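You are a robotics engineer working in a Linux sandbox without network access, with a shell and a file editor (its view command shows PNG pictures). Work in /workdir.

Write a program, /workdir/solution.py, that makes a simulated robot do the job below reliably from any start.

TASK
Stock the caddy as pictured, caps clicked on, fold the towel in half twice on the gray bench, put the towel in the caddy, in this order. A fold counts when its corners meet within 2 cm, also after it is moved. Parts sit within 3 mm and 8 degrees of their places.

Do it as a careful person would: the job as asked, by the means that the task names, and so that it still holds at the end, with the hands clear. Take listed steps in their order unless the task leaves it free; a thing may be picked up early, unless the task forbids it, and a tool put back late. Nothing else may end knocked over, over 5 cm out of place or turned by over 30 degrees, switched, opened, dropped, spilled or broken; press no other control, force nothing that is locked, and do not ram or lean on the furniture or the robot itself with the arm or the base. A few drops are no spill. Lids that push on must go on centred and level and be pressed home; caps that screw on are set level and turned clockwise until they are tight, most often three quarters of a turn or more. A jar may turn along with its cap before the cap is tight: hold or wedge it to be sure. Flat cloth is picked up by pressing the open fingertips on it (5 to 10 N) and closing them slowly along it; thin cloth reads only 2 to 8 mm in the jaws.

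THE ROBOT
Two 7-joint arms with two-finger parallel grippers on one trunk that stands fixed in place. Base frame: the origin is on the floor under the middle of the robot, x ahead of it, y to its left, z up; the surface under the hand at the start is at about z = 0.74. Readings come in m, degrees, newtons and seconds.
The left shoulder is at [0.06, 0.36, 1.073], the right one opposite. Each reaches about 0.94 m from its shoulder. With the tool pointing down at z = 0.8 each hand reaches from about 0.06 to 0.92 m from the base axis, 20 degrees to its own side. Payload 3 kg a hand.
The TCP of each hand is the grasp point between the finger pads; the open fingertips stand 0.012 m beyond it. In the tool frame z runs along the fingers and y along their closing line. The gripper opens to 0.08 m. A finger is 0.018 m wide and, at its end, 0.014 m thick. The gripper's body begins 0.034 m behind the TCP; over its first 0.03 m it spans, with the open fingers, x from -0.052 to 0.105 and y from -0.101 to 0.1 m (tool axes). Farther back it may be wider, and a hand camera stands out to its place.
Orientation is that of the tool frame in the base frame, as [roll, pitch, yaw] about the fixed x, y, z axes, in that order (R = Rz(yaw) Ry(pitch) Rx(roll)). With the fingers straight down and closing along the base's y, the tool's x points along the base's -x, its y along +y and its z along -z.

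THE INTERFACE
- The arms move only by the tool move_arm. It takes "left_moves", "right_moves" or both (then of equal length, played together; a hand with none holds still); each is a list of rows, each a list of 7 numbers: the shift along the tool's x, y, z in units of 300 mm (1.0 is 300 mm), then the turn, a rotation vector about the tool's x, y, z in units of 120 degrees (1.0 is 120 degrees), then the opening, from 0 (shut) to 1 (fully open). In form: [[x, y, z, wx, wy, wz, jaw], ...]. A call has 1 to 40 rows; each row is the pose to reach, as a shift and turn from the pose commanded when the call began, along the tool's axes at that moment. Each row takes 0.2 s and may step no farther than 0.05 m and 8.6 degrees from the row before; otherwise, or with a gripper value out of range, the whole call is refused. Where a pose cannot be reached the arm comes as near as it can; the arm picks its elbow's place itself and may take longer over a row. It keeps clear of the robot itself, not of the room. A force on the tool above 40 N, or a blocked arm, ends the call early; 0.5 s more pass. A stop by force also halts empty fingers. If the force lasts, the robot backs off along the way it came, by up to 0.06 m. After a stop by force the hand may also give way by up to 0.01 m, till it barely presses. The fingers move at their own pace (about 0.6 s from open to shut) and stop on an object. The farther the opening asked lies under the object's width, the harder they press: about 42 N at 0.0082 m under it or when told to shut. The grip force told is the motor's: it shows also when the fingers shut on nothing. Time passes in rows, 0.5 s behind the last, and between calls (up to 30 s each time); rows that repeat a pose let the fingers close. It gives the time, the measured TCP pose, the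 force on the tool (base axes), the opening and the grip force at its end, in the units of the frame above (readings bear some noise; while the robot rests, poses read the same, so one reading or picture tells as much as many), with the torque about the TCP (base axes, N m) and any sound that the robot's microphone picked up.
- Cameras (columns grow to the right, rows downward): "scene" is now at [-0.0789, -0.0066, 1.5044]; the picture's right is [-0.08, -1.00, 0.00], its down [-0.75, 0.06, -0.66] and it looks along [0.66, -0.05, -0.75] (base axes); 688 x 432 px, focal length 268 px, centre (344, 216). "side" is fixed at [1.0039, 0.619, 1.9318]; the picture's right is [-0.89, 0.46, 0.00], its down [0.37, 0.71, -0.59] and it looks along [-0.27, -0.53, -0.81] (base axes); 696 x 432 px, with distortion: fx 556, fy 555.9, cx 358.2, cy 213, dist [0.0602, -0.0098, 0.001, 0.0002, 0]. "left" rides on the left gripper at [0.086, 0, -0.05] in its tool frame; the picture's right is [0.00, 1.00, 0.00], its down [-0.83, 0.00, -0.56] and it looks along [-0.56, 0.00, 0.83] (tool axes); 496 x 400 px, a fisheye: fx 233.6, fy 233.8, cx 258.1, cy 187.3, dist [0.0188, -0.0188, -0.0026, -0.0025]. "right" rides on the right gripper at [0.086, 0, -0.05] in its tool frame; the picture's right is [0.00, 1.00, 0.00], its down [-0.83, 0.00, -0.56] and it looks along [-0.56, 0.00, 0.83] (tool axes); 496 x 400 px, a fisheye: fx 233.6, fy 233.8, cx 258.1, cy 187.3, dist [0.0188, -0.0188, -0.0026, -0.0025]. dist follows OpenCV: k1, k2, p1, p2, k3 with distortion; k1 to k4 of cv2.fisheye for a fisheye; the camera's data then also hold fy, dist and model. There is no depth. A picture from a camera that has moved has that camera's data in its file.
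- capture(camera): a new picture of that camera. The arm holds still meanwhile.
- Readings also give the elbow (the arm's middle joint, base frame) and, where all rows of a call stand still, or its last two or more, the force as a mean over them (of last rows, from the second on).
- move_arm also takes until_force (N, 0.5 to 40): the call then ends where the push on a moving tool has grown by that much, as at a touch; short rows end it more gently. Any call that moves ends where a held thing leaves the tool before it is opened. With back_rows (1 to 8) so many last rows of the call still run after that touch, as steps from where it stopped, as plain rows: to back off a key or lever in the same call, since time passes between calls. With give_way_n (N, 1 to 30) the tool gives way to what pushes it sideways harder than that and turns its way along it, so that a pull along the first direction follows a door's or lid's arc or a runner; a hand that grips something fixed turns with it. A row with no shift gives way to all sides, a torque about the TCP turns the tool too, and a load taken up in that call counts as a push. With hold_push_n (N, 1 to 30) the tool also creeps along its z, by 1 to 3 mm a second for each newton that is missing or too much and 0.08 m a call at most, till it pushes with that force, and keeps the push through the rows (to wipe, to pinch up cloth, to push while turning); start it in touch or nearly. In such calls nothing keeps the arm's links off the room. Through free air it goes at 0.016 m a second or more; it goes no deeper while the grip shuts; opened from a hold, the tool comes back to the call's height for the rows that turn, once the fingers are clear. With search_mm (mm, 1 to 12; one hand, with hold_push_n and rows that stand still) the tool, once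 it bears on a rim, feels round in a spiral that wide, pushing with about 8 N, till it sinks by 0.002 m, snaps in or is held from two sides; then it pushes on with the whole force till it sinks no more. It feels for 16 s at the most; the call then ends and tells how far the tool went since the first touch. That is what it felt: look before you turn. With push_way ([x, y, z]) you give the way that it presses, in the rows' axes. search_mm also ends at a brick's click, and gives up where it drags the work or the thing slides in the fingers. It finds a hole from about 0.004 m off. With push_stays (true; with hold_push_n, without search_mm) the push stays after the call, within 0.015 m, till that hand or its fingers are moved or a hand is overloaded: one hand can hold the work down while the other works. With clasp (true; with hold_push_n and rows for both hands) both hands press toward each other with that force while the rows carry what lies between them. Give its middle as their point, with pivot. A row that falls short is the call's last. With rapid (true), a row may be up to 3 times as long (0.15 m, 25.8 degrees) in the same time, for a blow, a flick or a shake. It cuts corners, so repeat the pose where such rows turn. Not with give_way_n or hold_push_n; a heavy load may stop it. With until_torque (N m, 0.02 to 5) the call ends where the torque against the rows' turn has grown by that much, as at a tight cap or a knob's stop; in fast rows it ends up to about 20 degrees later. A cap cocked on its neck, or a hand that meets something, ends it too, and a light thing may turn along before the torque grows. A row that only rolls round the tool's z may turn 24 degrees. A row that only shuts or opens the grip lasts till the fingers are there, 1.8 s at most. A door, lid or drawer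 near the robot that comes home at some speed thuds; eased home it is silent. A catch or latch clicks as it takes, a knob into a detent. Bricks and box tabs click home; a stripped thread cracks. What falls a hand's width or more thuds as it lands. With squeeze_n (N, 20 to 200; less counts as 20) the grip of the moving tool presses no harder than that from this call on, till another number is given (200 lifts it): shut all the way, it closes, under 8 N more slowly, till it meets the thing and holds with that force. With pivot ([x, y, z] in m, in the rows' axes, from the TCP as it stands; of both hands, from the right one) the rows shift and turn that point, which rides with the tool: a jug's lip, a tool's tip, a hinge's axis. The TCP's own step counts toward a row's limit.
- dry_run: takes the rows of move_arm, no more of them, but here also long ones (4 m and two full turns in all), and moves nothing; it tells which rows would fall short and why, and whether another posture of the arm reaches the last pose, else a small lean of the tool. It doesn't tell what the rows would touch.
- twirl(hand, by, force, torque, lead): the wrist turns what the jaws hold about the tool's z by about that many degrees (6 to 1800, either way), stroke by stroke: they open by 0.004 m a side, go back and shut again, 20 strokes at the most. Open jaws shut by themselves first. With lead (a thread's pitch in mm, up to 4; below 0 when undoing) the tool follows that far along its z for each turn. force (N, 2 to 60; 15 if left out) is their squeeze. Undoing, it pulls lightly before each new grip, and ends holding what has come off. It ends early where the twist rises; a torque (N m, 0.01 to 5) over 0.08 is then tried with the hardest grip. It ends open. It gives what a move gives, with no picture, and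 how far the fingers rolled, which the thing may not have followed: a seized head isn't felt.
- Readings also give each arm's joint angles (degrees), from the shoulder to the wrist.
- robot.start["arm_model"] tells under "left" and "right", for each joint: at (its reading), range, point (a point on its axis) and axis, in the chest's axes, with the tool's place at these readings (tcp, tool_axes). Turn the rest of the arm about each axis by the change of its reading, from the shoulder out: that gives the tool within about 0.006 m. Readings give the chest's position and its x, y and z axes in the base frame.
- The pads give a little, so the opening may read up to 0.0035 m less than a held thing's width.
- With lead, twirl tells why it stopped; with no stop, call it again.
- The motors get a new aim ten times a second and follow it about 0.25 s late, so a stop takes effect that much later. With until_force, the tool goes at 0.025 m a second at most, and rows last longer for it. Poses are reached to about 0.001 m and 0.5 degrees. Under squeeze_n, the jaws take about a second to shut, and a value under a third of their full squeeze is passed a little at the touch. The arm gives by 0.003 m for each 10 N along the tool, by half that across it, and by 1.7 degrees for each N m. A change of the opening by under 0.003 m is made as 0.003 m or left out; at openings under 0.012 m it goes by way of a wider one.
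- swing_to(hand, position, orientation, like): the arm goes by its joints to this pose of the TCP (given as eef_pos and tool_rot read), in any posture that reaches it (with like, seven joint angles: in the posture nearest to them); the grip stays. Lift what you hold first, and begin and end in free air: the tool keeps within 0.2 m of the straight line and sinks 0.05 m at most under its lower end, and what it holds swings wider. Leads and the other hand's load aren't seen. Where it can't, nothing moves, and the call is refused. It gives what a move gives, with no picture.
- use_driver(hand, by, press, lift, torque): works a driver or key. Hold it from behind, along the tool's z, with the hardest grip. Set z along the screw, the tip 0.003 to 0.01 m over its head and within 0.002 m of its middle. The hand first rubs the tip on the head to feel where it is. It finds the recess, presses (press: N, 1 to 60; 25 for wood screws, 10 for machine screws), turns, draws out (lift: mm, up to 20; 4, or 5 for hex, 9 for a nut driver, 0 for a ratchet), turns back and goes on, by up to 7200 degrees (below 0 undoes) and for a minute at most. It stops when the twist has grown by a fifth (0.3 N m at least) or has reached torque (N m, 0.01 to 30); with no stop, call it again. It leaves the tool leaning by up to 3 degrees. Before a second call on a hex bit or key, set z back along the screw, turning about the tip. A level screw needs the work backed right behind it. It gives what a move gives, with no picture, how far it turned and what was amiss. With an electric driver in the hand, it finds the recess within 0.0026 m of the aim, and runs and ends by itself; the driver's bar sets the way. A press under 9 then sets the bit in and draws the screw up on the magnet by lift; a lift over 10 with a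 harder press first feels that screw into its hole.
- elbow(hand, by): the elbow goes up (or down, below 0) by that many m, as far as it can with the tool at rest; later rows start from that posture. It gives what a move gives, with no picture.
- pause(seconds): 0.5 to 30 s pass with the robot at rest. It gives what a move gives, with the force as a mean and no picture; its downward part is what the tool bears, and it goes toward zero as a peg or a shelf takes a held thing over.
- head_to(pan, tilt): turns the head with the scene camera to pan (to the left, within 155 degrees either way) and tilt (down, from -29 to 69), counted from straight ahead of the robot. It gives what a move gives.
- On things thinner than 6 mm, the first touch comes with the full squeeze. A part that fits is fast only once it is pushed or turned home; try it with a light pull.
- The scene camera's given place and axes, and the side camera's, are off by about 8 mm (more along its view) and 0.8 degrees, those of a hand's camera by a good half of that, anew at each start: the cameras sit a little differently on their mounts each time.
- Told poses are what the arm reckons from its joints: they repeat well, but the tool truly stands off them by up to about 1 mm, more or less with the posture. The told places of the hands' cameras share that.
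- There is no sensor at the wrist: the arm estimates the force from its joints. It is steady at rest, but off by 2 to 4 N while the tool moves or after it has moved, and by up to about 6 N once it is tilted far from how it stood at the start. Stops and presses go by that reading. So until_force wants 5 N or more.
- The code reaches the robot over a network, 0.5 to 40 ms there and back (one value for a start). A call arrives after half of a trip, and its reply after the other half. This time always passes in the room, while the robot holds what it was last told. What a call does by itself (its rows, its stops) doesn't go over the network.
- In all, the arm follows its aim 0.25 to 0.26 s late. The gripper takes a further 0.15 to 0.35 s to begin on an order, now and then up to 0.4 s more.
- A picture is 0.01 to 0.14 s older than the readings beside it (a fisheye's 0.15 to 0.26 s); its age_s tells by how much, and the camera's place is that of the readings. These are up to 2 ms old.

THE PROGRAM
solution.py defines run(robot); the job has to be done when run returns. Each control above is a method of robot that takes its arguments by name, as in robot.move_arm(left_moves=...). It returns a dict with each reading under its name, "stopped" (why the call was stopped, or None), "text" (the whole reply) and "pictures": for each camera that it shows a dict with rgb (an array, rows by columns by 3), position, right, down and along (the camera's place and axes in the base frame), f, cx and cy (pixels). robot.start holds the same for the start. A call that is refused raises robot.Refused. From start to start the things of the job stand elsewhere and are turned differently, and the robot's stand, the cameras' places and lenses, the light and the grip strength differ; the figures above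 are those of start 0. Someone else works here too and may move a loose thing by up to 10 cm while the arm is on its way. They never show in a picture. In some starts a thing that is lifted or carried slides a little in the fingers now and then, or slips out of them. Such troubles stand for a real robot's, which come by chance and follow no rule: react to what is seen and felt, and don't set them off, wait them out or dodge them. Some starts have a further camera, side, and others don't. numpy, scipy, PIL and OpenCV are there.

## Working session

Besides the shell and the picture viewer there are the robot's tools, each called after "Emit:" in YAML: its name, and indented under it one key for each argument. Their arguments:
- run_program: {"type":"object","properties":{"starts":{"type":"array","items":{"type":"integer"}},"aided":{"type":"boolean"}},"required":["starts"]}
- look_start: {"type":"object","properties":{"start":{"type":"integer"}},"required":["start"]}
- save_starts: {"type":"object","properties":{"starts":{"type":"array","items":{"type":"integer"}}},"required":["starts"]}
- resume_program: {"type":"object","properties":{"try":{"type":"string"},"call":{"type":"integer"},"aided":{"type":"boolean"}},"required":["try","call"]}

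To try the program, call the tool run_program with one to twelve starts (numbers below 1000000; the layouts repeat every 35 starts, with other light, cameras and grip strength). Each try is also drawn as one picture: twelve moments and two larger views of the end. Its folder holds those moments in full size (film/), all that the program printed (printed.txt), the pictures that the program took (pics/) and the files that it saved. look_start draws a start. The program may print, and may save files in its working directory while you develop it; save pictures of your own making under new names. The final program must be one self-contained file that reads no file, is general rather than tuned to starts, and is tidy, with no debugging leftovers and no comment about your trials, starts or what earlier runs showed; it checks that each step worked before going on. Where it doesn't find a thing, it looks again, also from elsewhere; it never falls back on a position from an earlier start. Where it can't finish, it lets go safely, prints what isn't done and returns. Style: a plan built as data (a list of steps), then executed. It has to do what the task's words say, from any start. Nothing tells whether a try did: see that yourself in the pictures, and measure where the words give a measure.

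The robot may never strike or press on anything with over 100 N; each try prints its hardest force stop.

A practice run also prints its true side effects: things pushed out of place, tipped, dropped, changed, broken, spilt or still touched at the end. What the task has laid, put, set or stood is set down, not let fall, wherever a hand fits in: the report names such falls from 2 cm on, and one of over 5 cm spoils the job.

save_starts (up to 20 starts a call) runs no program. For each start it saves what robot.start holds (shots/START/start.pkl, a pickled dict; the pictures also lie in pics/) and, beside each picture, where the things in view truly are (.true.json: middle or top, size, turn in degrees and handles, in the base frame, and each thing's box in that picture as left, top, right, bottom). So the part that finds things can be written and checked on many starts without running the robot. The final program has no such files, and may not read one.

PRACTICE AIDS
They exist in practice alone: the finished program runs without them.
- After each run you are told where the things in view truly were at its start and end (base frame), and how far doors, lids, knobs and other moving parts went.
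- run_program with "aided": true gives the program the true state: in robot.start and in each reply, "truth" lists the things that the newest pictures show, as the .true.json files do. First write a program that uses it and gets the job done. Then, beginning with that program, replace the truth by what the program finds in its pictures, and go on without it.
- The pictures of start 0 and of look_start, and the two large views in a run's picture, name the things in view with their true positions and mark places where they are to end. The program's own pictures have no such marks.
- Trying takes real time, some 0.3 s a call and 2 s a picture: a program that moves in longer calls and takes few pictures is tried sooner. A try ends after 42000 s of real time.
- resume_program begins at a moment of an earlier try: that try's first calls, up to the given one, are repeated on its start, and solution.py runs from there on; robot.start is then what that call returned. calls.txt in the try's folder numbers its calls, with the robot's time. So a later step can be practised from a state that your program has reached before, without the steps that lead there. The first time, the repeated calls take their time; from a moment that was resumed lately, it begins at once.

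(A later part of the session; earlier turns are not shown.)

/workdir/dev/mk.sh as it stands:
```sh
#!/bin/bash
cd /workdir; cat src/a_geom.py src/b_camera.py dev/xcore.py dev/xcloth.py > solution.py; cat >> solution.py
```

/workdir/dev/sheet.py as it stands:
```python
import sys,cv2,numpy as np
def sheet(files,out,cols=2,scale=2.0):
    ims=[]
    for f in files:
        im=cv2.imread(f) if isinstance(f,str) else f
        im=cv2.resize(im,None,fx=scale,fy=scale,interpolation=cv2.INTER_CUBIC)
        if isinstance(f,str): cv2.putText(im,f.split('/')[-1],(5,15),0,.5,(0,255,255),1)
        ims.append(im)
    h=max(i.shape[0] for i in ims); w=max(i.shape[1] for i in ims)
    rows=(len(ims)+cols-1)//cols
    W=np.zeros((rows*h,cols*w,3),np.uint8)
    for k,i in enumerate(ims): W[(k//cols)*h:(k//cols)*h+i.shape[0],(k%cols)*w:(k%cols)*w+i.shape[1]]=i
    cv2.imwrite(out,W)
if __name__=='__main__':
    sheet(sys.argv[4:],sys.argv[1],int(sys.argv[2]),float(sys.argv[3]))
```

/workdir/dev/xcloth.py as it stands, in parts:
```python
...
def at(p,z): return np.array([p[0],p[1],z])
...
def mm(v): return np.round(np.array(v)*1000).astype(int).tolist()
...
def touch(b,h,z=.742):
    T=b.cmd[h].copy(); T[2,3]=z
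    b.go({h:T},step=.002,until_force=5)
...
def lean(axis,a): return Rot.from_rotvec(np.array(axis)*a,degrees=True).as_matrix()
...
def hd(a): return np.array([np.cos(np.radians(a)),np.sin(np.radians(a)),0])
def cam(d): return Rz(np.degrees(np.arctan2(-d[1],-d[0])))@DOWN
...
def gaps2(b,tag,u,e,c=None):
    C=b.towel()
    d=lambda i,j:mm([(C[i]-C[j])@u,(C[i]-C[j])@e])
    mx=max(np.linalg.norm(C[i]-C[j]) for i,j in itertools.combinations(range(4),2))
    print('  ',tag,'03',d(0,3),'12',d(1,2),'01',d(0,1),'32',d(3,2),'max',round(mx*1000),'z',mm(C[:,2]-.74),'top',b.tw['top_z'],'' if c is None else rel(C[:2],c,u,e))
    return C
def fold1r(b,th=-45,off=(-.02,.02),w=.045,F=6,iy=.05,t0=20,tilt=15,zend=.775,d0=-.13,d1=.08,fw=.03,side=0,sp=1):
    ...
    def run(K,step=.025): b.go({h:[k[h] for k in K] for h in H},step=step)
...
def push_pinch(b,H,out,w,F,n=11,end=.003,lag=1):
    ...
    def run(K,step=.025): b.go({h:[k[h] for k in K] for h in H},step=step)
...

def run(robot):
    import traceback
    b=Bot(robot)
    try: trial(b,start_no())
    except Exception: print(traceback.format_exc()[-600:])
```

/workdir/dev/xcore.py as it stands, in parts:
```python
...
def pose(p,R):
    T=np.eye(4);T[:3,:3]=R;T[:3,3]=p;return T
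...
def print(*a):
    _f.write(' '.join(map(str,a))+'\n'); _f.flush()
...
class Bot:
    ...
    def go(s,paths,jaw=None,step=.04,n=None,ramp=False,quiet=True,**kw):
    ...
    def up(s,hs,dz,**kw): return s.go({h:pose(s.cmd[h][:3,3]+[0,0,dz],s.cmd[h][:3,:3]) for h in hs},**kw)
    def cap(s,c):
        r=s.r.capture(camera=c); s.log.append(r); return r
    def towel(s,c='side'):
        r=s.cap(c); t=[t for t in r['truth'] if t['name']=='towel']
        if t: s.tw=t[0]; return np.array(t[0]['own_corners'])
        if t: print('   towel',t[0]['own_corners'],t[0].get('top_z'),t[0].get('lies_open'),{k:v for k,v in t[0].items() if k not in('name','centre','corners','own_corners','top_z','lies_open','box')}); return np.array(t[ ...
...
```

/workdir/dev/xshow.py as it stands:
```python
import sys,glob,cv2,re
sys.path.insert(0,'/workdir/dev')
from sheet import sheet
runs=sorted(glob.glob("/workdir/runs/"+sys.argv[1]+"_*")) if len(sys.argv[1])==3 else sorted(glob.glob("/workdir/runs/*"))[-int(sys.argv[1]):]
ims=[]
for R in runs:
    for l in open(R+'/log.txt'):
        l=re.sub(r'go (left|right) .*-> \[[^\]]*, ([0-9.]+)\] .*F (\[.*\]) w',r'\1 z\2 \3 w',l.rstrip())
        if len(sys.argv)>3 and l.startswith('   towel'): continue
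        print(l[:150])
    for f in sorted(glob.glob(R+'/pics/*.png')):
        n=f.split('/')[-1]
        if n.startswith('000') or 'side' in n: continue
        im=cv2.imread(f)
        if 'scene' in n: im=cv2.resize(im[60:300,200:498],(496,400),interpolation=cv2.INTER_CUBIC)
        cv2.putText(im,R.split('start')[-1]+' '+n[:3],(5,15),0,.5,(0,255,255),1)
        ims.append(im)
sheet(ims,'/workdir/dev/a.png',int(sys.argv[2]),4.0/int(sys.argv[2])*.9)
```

View /workdir/dev/a.png

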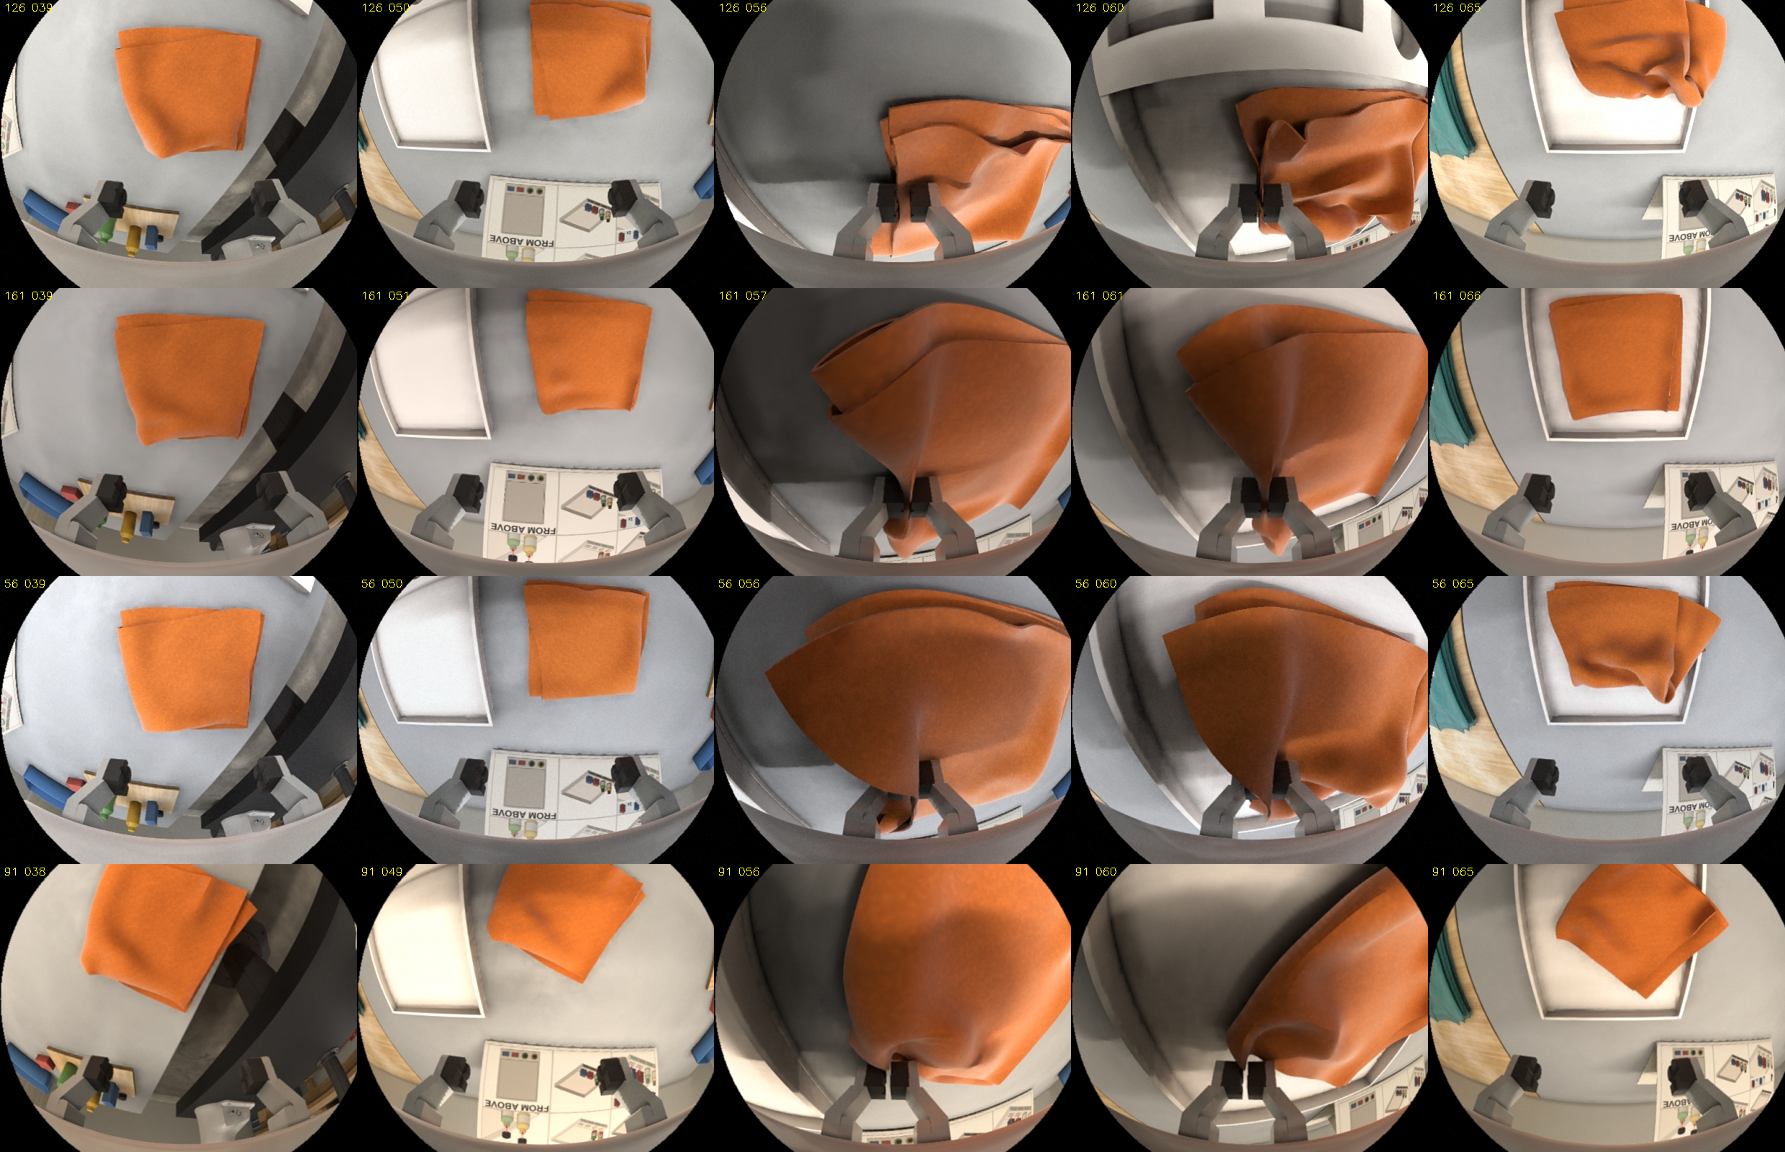

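```bash
cd /workdir; python - <<'E'
s=open('dev/xcloth.py').read()
add='''
def fold2s(b,C,u,rR=.0485,w=.058,F=10,tip=3,k=.7,tilt=10,zend=.772,short=.042,i0=.08,rj=.75,lat=.004,iron=.761,stroke=.095,skew=.08):
    h='right'; e=np.cross(u,Z); c=C.mean(0); A=(C[0]+C[3])/2; A=A+u*((C[0]-A)@u)
    ax=np.cross(Z,u); R=cam(e); Rt=lean(ax,tip)@R
    P=A-e*i0-u*(rR+skew*(i0-.02)-w/2)
    b.go({'left':pose(at(c-e*.3+u*.1,.98),cam(-e)),h:pose(at(P-u*.05,.93),R)},jaw=w/.08)
    b.go({h:[pose(at(P,.84),Rt),pose(at(P,.77),Rt)]}); touch(b,h); b.cap(h)
    push_pinch(b,[h],u,w,F)
    C1=b.towel(); print('   moved',mm((C1-C)@u),mm((C1-C)@e),'z',mm(C1[:,2]-.74)); b.cap(h)
    S=b.cmd[h][:3,3].copy(); B=(C1[1]+C1[2])/2; l=(B-A)@e+lat; L=(S-B)@u-short
    def P(s,z,t,l): return pose(at(S-u*s+e*l,z),lean(ax,t)@R)
    z0=S[2]
    b.go({h:[P(L/2*(1-np.cos(t)),z0+(zend-z0)*t/np.pi+k*L/2*np.sin(t),-tilt*t/np.pi,l*t/np.pi) for t in np.linspace(0,np.pi,17)[1:]]},step=.02)
    gaps2(b,'held',u,e); print('   w',b.last[h+'_gripper_width']); b.cap(h)
    b.go({h:b.cmd[h]},n=5,jaw=rj); gaps2(b,'open',u,e)
    b.go({h:[P(L,iron,0,l),P(L+stroke,iron,0,l)]},step=.008)
    b.go({h:pose(b.cmd[h][:3,3]+Z*.08,R)},step=.015)
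    C=b.towel(); m=C.mean(0)+u*.083-e*.083
    b.go({h:pose(at(m-e*.03,.92),cam(e))},jaw=1); b.cap(h); C=gaps2(b,'f2',u,e)
    return C,u,e
'''
s=s.replace('\ndef run(robot):',add+'\ndef run(robot):')
open('dev/xcloth.py','w').write(s)
E
dev/mk.sh <<'E'
def trial(b,s):
    p={56:dict(i0=.045),91:dict(i0=.064),126:dict(i0=.085),161:dict(i0=.105)}[s]
    print('P',s,p)
    C=fold1r(b,th=-70,iy=.035,off=(.01,-.02)); C,u,e=fold2s(b,C,hd(20),**p)
E
```

```text
(no output)
```

Emit:
run_program:
  starts: [56,91,126,161]
  aided: true

```text
start 56: the program ran to its end; ended at 62 s after 29 calls; force stops 0; side effects: none; picture: runs/032_start56/film.png
truly, at the start (base frame, m): polish bottle middle [0.456, 0.285, 0.795], turned -171.0 degrees; cleaner bottle middle [0.526, 0.227, 0.795], turned -155.0 degrees; red buffing block middle [0.635, 0.286, 0.752], turned 112.0 degrees; blue buffing block middle [0.41, 0.26, 0.782], turned 111.0 degrees; black bottle cap middle [0.555, 0.343, 0.76], turned 122.0 degrees; black bottle cap middle [0.38, 0.314, 0.76], turned 120.0 degrees; towel middle [0.517, -0.071, 0.741], its own corners [[0.343, 0.109, 0.741], [0.342, -0.233, 0.741], [0.683, -0.243, 0.741], [0.684, 0.1, 0.741]], 100% lying open; gray bench top [0.697, -0.07, 0.74], turned 90.0 degrees; caddy top [0.531, -0.4, 0.746], turned -90.0 degrees; care goods board middle [0.472, 0.258, 0.746], turned -81.0 degrees; caddy middle [0.502, -0.4, 0.752], turned -90.0 degrees; towel tub middle [0.767, 0.415, 0.77], turned -107.0 degrees; care kit leaflet middle [0.855, -0.105, 0.873], turned -97.0 degrees
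truly, at the end (base frame, m): polish bottle middle [0.456, 0.285, 0.795], turned -171.0 degrees; cleaner bottle middle [0.526, 0.227, 0.795], turned -155.0 degrees; red buffing block middle [0.635, 0.286, 0.752], turned 112.0 degrees; blue buffing block middle [0.41, 0.26, 0.782], turned 111.0 degrees; black bottle cap middle [0.555, 0.343, 0.76], turned 122.0 degrees; black bottle cap middle [0.38, 0.314, 0.76], turned 120.0 degrees; towel middle [0.443, -0.109, 0.747], its own corners [[0.388, -0.206, 0.747], [0.393, -0.202, 0.741], [0.387, -0.21, 0.743], [0.383, -0.207, 0.743]], 27% lying open; gray bench top [0.697, -0.07, 0.74], turned 90.0 degrees; caddy top [0.531, -0.4, 0.746], turned -90.0 degrees; care goods board middle [0.472, 0.258, 0.746], turned -81.0 degrees; caddy middle [0.502, -0.4, 0.752], turned -90.0 degrees; towel tub middle [0.767, 0.415, 0.77], turned -107.0 degrees; care kit leaflet middle [0.855, -0.105, 0.873], turned -97.0 degrees

start 91: the program ran to its end; ended at 54 s after 29 calls; force stops 0; side effects: none; picture: runs/032_start91/film.png
truly, at the start (base frame, m): polish bottle middle [0.456, 0.285, 0.795], turned -171.0 degrees; cleaner bottle middle [0.526, 0.227, 0.795], turned -155.0 degrees; red buffing block middle [0.635, 0.286, 0.752], turned 112.0 degrees; blue buffing block middle [0.41, 0.26, 0.782], turned 111.0 degrees; black bottle cap middle [0.555, 0.343, 0.76], turned 122.0 degrees; black bottle cap middle [0.38, 0.314, 0.76], turned 120.0 degrees; towel middle [0.517, -0.071, 0.741], its own corners [[0.343, 0.109, 0.741], [0.342, -0.233, 0.741], [0.683, -0.243, 0.741], [0.684, 0.1, 0.741]], 100% lying open; gray bench top [0.697, -0.07, 0.74], turned 90.0 degrees; caddy top [0.531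, -0.4, 0.746], turned -90.0 degrees; care goods board middle [0.472, 0.258, 0.746], turned -81.0 degrees; caddy middle [0.502, -0.4, 0.752], turned -90.0 degrees; towel tub middle [0.767, 0.415, 0.77], turned -107.0 degrees; care kit leaflet middle [0.855, -0.105, 0.873], turned -97.0 degrees
truly, at the end (base frame, m): polish bottle middle [0.456, 0.285, 0.795], turned -171.0 degrees; cleaner bottle middle [0.526, 0.227, 0.795], turned -155.0 degrees; red buffing block middle [0.635, 0.286, 0.752], turned 112.0 degrees; blue buffing block middle [0.41, 0.26, 0.782], turned 111.0 degrees; black bottle cap middle [0.555, 0.343, 0.76], turned 122.0 degrees; black bottle cap middle [0.38, 0.314, 0.76], turned 120.0 degrees; towel middle [0.434, -0.104, 0.747], its own corners [[0.379, -0.2, 0.746], [0.389, -0.199, 0.741], [0.383, -0.205, 0.742], [0.374, -0.206, 0.744]], 28% lying open; gray bench top [0.697, -0.07, 0.74], turned 90.0 degrees; caddy top [0.531, -0.4, 0.746], turned -90.0 degrees; care goods board middle [0.472, 0.258, 0.746], turned -81.0 degrees; caddy middle [0.502, -0.4, 0.752], turned -90.0 degrees; towel tub middle [0.767, 0.415, 0.77], turned -107.0 degrees; care kit leaflet middle [0.855, -0.105, 0.873], turned -97.0 degrees

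start 126: the program ran to its end; ended at 54 s after 29 calls; force stops 0; side effects: none; picture: runs/032_start126/film.png
truly, at the start (base frame, m): polish bottle middle [0.456, 0.285, 0.795], turned -171.0 degrees; cleaner bottle middle [0.526, 0.227, 0.795], turned -155.0 degrees; red buffing block middle [0.635, 0.286, 0.752], turned 112.0 degrees; blue buffing block middle [0.41, 0.26, 0.782], turned 111.0 degrees; black bottle cap middle [0.555, 0.343, 0.76], turned 122.0 degrees; black bottle cap middle [0.38, 0.314, 0.76], turned 120.0 degrees; towel middle [0.517, -0.071, 0.741], its own corners [[0.343, 0.109, 0.741], [0.342, -0.233, 0.741], [0.683, -0.243, 0.741], [0.684, 0.1, 0.741]], 100% lying open; gray bench top [0.697, -0.07, 0.74], turned 90.0 degrees; caddy top [0.531, -0.4, 0.746], turned -90.0 degrees; care goods board middle [0.472, 0.258, 0.746], turned -81.0 degrees; caddy middle [0.502, -0.4, 0.752], turned -90.0 degrees; towel tub middle [0.767, 0.415, 0.77], turned -107.0 degrees; care kit leaflet middle [0.855, -0.105, 0.873], turned -97.0 degrees
truly, at the end (base frame, m): polish bottle middle [0.456, 0.285, 0.795], turned -171.0 degrees; cleaner bottle middle [0.526, 0.227, 0.795], turned -155.0 degrees; red buffing block middle [0.635, 0.286, 0.752], turned 112.0 degrees; blue buffing block middle [0.41, 0.26, 0.782], turned 111.0 degrees; black bottle cap middle [0.555, 0.343, 0.76], turned 122.0 degrees; black bottle cap middle [0.38, 0.314, 0.76], turned 120.0 degrees; towel middle [0.44, -0.106, 0.747], its own corners [[0.393, -0.192, 0.75], [0.392, -0.206, 0.741], [0.385, -0.213, 0.742], [0.377, -0.203, 0.744]], 28% lying open; gray bench top [0.697, -0.07, 0.74], turned 90.0 degrees; caddy top [0.531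, -0.4, 0.746], turned -90.0 degrees; care goods board middle [0.472, 0.258, 0.746], turned -81.0 degrees; caddy middle [0.502, -0.4, 0.752], turned -90.0 degrees; towel tub middle [0.767, 0.415, 0.77], turned -107.0 degrees; care kit leaflet middle [0.855, -0.105, 0.873], turned -97.0 degrees

start 161: the program ran to its end; ended at 51 s after 29 calls; force stops 0; side effects: none; picture: runs/032_start161/film.png
truly, at the start (base frame, m): polish bottle middle [0.456, 0.285, 0.795], turned -171.0 degrees; cleaner bottle middle [0.526, 0.227, 0.795], turned -155.0 degrees; red buffing block middle [0.635, 0.286, 0.752], turned 112.0 degrees; blue buffing block middle [0.41, 0.26, 0.782], turned 111.0 degrees; black bottle cap middle [0.555, 0.343, 0.76], turned 122.0 degrees; black bottle cap middle [0.38, 0.314, 0.76], turned 120.0 degrees; towel middle [0.517, -0.071, 0.741], its own corners [[0.343, 0.109, 0.741], [0.342, -0.233, 0.741], [0.683, -0.243, 0.741], [0.684, 0.1, 0.741]], 100% lying open; gray bench top [0.697, -0.07, 0.74], turned 90.0 degrees; caddy top [0.531, -0.4, 0.746], turned -90.0 degrees; care goods board middle [0.472, 0.258, 0.746], turned -81.0 degrees; caddy middle [0.502, -0.4, 0.752], turned -90.0 degrees; towel tub middle [0.767, 0.415, 0.77], turned -107.0 degrees; care kit leaflet middle [0.855, -0.105, 0.873], turned -97.0 degrees
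truly, at the end (base frame, m): polish bottle middle [0.456, 0.285, 0.795], turned -171.0 degrees; cleaner bottle middle [0.526, 0.227, 0.795], turned -155.0 degrees; red buffing block middle [0.635, 0.286, 0.752], turned 112.0 degrees; blue buffing block middle [0.41, 0.26, 0.782], turned 111.0 degrees; black bottle cap middle [0.555, 0.343, 0.76], turned 122.0 degrees; black bottle cap middle [0.38, 0.314, 0.76], turned 120.0 degrees; towel middle [0.378, -0.111, 0.747], its own corners [[0.333, -0.208, 0.744], [0.348, -0.22, 0.741], [0.343, -0.226, 0.742], [0.318, -0.159, 0.744]], 27% lying open; gray bench top [0.697, -0.07, 0.74], turned 90.0 degrees; caddy top [0.531, -0.4, 0.746], turned -90.0 degrees; care goods board middle [0.472, 0.258, 0.746], turned -81.0 degrees; caddy middle [0.502, -0.4, 0.752], turned -90.0 degrees; towel tub middle [0.767, 0.415, 0.77], turned -107.0 degrees; care kit leaflet middle [0.855, -0.105, 0.873], turned -97.0 degrees
```

```bash
cd /workdir; python dev/xshow.py 032 4
```

```text
P 126 {'i0': 0.085}
   pinch [(0.0024, 24.0, 0.754), (0.0024, 24.2, 0.7545)] None
   f1 03 [9, 0] 12 [9, -4] 01 [343, -2] 32 [344, -6] max 352 z [1, 1, 2, 3] top 0.757 [[176, 66], [-167, 68]]
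   ppinch [(0.0042, 8.3)]
   moved [-8, 4, 5, -5] [-45, -1, 0, -37] z [9, 1, 2, 6]
   held 03 [6, -6] 12 [9, -4] 01 [66, -35] 32 [69, -32] max 97 z [49, 1, 2, 61] top 0.801
   w 0.0038
   open 03 [22, -8] 12 [9, -4] 01 [8, -16] 32 [-5, -12] max 28 z [11, 1, 2, 6] top 0.781
   f2 03 [19, -5] 12 [9, -4] 01 [6, -13] 32 [-4, -12] max 24 z [10, 1, 2, 4] top 0.78
P 161 {'i0': 0.105}
   pinch [(0.0022, 28.7, 0.7539), (0.0022, 29.0, 0.7535)] None
   f1 03 [10, 2] 12 [8, -4] 01 [343, 5] 32 [341, 0] max 351 z [1, 1, 2, 3] top 0.757 [[173, 62], [-170, 58]]
   ppinch [(0.0047, 7.6)]
   moved [-3, 7, 6, 0] [-45, 2, 2, -37] z [3, 1, 2, 4]
   held 03 [79, 26] 12 [8, -2] 01 [82, -44] 32 [11, -72] max 115 z [57, 1, 2, 4] top 0.797
   w 0.004
   open 03 [-8, 51] 12 [8, -2] 01 [-4, -18] 32 [12, -71] max 72 z [4, 1, 2, 5] top 0.774
   f2 03 [-3, 51] 12 [7, -4] 01 [-10, -16] 32 [-1, -72] max 72 z [4, 1, 2, 4] top 0.771
P 56 {'i0': 0.045}
   pinch [(0.0022, 41.0, 0.754), (0.0022, 41.2, 0.7537)] None
   f1 03 [8, 2] 12 [8, -5] 01 [343, 0] 32 [343, -6] max 351 z [1, 1, 2, 3] top 0.757 [[178, 65], [-164, 65]]
   ppinch [(0.0085, 39.2)]
   moved [-14, 5, 5, -23] [-28, 1, 2, -20] z [1, 1, 2, 36]
   held 03 [25, -2] 12 [8, -5] 01 [55, 3] 32 [38, 0] max 65 z [15, 1, 2, 47] top 0.787
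   w 0.0034
   open 03 [22, 8] 12 [8, -5] 01 [11, 7] 32 [-2, -6] max 28 z [23, 1, 3, 10] top 0.781
   f2 03 [5, 1] 12 [8, -5] 01 [-6, 2] 32 [-3, -4] max 11 z [7, 1, 3, 3] top 0.779
P 91 {'i0': 0.064}
   pinch [(0.0023, 27.0, 0.7538), (0.0023, 26.7, 0.7538)] None
   f1 03 [9, 1] 12 [9, -3] 01 [342, 7] 32 [342, 2] max 351 z [1, 1, 2, 3] top 0.757 [[171, 65], [-171, 58]]
   ppinch [(0.004, 27.0)]
   moved [-23, 4, 4, -9] [-20, 0, 0, -16] z [13, 1, 2, 20]
   held 03 [-2, -2] 12 [9, -3] 01 [59, -10] 32 [70, -12] max 77 z [21, 1, 2, 30] top 0.78
   w 0.0034
   open 03 [19, -2] 12 [9, -3] 01 [2, -2] 32 [-8, -3] max 23 z [22, 1, 3, 8] top 0.781
   f2 03 [7, -4] 12 [8, -4] 01 [-10, -2] 32 [-9, -2] max 17 z [6, 1, 2, 4] top 0.781
```

View /workdir/dev/a.png

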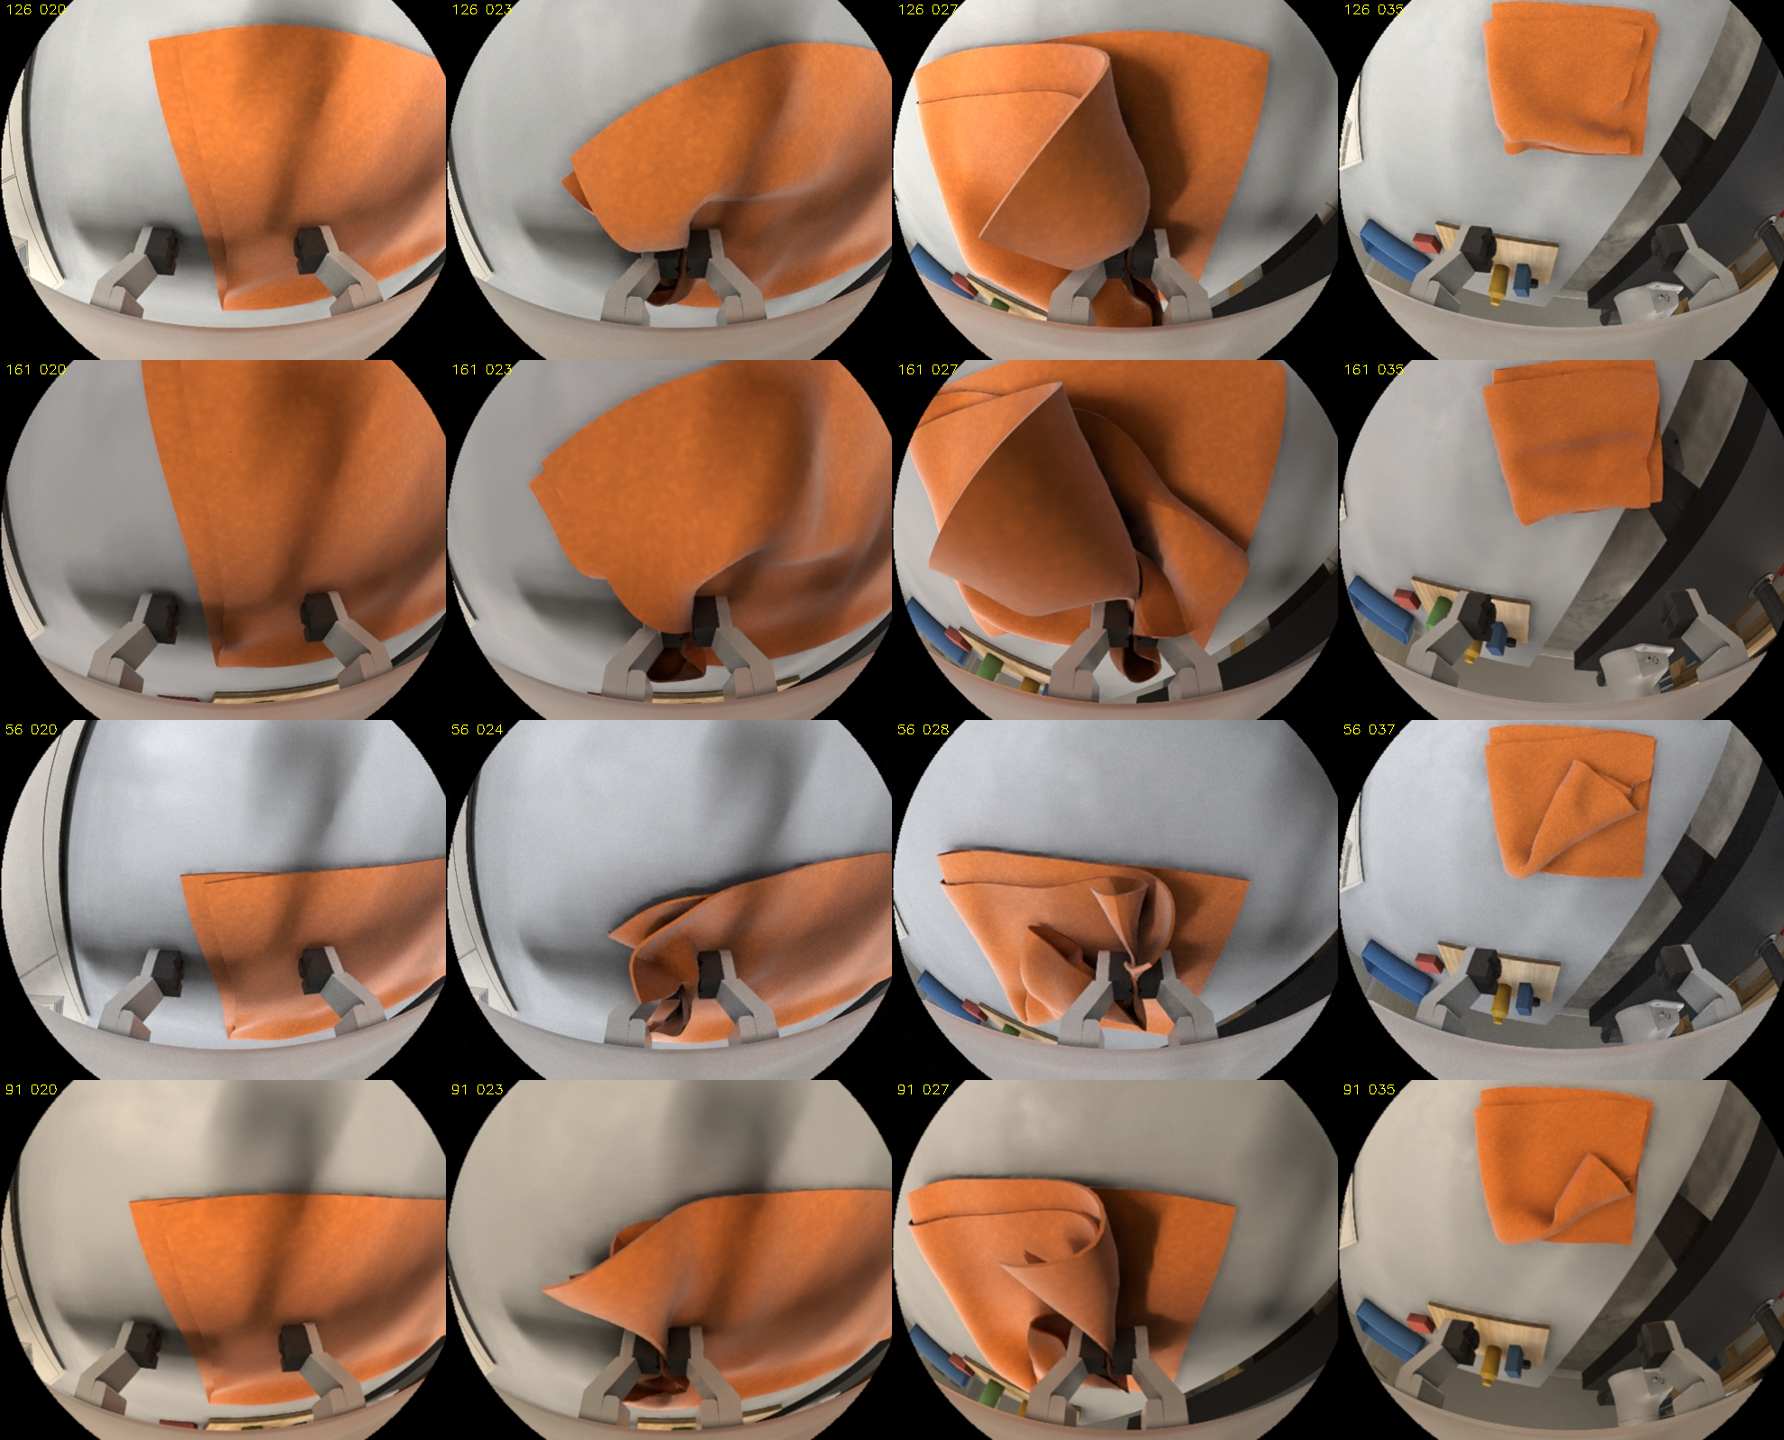

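```bash
cd /workdir; python - <<'E'
s=open('dev/xcloth.py').read()
add='''
def fold2g(b,C,u,rR=.0485,rL=.058,w=.058,F=10,tip=3,k=.7,tilt=10,zend=.772,short=.042,aL=22,aR=0,i0=.02,i1=.02,W=.163,rj=.75,lat=.004,zs=.778,stroke=.06,iron=0,one=False,skew=.08,pic=False):
    H=('right',) if one else ('left','right'); e=np.cross(u,Z); c=C.mean(0); A=(C[0]+C[3])/2; A=A+u*((C[0]-A)@u)
    off={'right':-e*i0,'left':-e*(W-i1)}; reach={'right':rR+skew*(i0-.02),'left':rL-skew*(i1-.02)}
    ax=np.cross(Z,u); R={'right':lean(u,aR)@cam(e),'left':lean(u,-aL)@cam(-e)}
    Rt={h:lean(ax,tip)@R[h] for h in H}
    P={h:A+off[h]-u*(reach[h]-w/2) for h in off}
    b.go({'left':pose(at(P['left']-e*(.22 if one else .12),.93),cam(-e)),'right':pose(at(P['right']+e*.06-u*.1,.93),cam(e))},jaw=w/.08)
    b.go({h:[pose(at(P[h]+(off[h]+e*W/2)*.3,.84),Rt[h]),pose(at(P[h],.77),Rt[h])] for h in H})
    for h in H: touch(b,h)
    push_pinch(b,H,u,w,F)
    C1=b.towel(); print('   moved',mm((C1-C)@u),mm((C1-C)@e),'z',mm(C1[:,2]-.74))
    S={h:b.cmd[h][:3,3].copy() for h in H}
    B=(C1[1]+C1[2])/2; l=(B-A)@e+lat; L=(S['right']-B)@u-short
    def pair(s,z,t,l): return {h:pose(at(S[h]-u*s+e*l,z),lean(ax,t)@R[h]) for h in H}
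    def run(K,step=.025): b.go({h:[k[h] for k in K] for h in H},step=step)
    z0=S['right'][2]
    run([pair(L/2*(1-np.cos(t)),z0+(zend-z0)*t/np.pi+k*L/2*np.sin(t),-tilt*t/np.pi,l*t/np.pi) for t in np.linspace(0,np.pi,17)[1:]],.02)
    gaps2(b,'held',u,e); print('   w',[b.last[h+'_gripper_width'] for h in H]); b.cap('right')
    b.go({h:b.cmd[h] for h in H},n=5,jaw=rj)
    run([pair(L+stroke/3,max(zs,zend),-tilt,l),pair(L+stroke,max(zs,zend),-tilt,l)],.008); run([pair(L+stroke,.86,0,l)]); C=gaps2(b,'open',u,e)
    b.go({'left':pose(at(c-e*.3+u*.1,.98),cam(-e))})
    h='right'; m=C.mean(0)+u*.083-e*.083
    b.go({h:pose(at(m-e*.03,.92),cam(e))},jaw=1); b.cap(h)
    if iron:
        p=C.mean(0)-e*.015
        b.go({h:[pose(at(p+u*.02,.80),cam(e)),pose(at(p+u*.02,iron),cam(e))]},step=.015,jaw=.75); b.go({h:pose(at(p-u*.035,iron),cam(e))},step=.008); b.up([h],.08)
        C=gaps2(b,'iron',u,e)
    return C,u,e
'''
s=s.replace('\ndef run(robot):',add+'\ndef run(robot):')
open('dev/xcloth.py','w').write(s)
E
dev/mk.sh <<'E'
def trial(b,s):
    V=[dict(aL=15),dict(i0=.03,i1=.042),dict(i0=.03,i1=.042,tilt=35,zend=.782,aL=18,short=.036),dict(one=True,i0=.083,tilt=40,zend=.787,short=.036,lat=.012)]
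    p=V[(s//35-1)%4]
    print('P',s,p)
    C=fold1r(b,th=-70,iy=.035,off=(.01,-.02)); C,u,e=fold2g(b,C,hd(20),iron=.761,**p)
    b.r.head_to(pan=150,tilt=-25)
E
```

```text
(no output)
```

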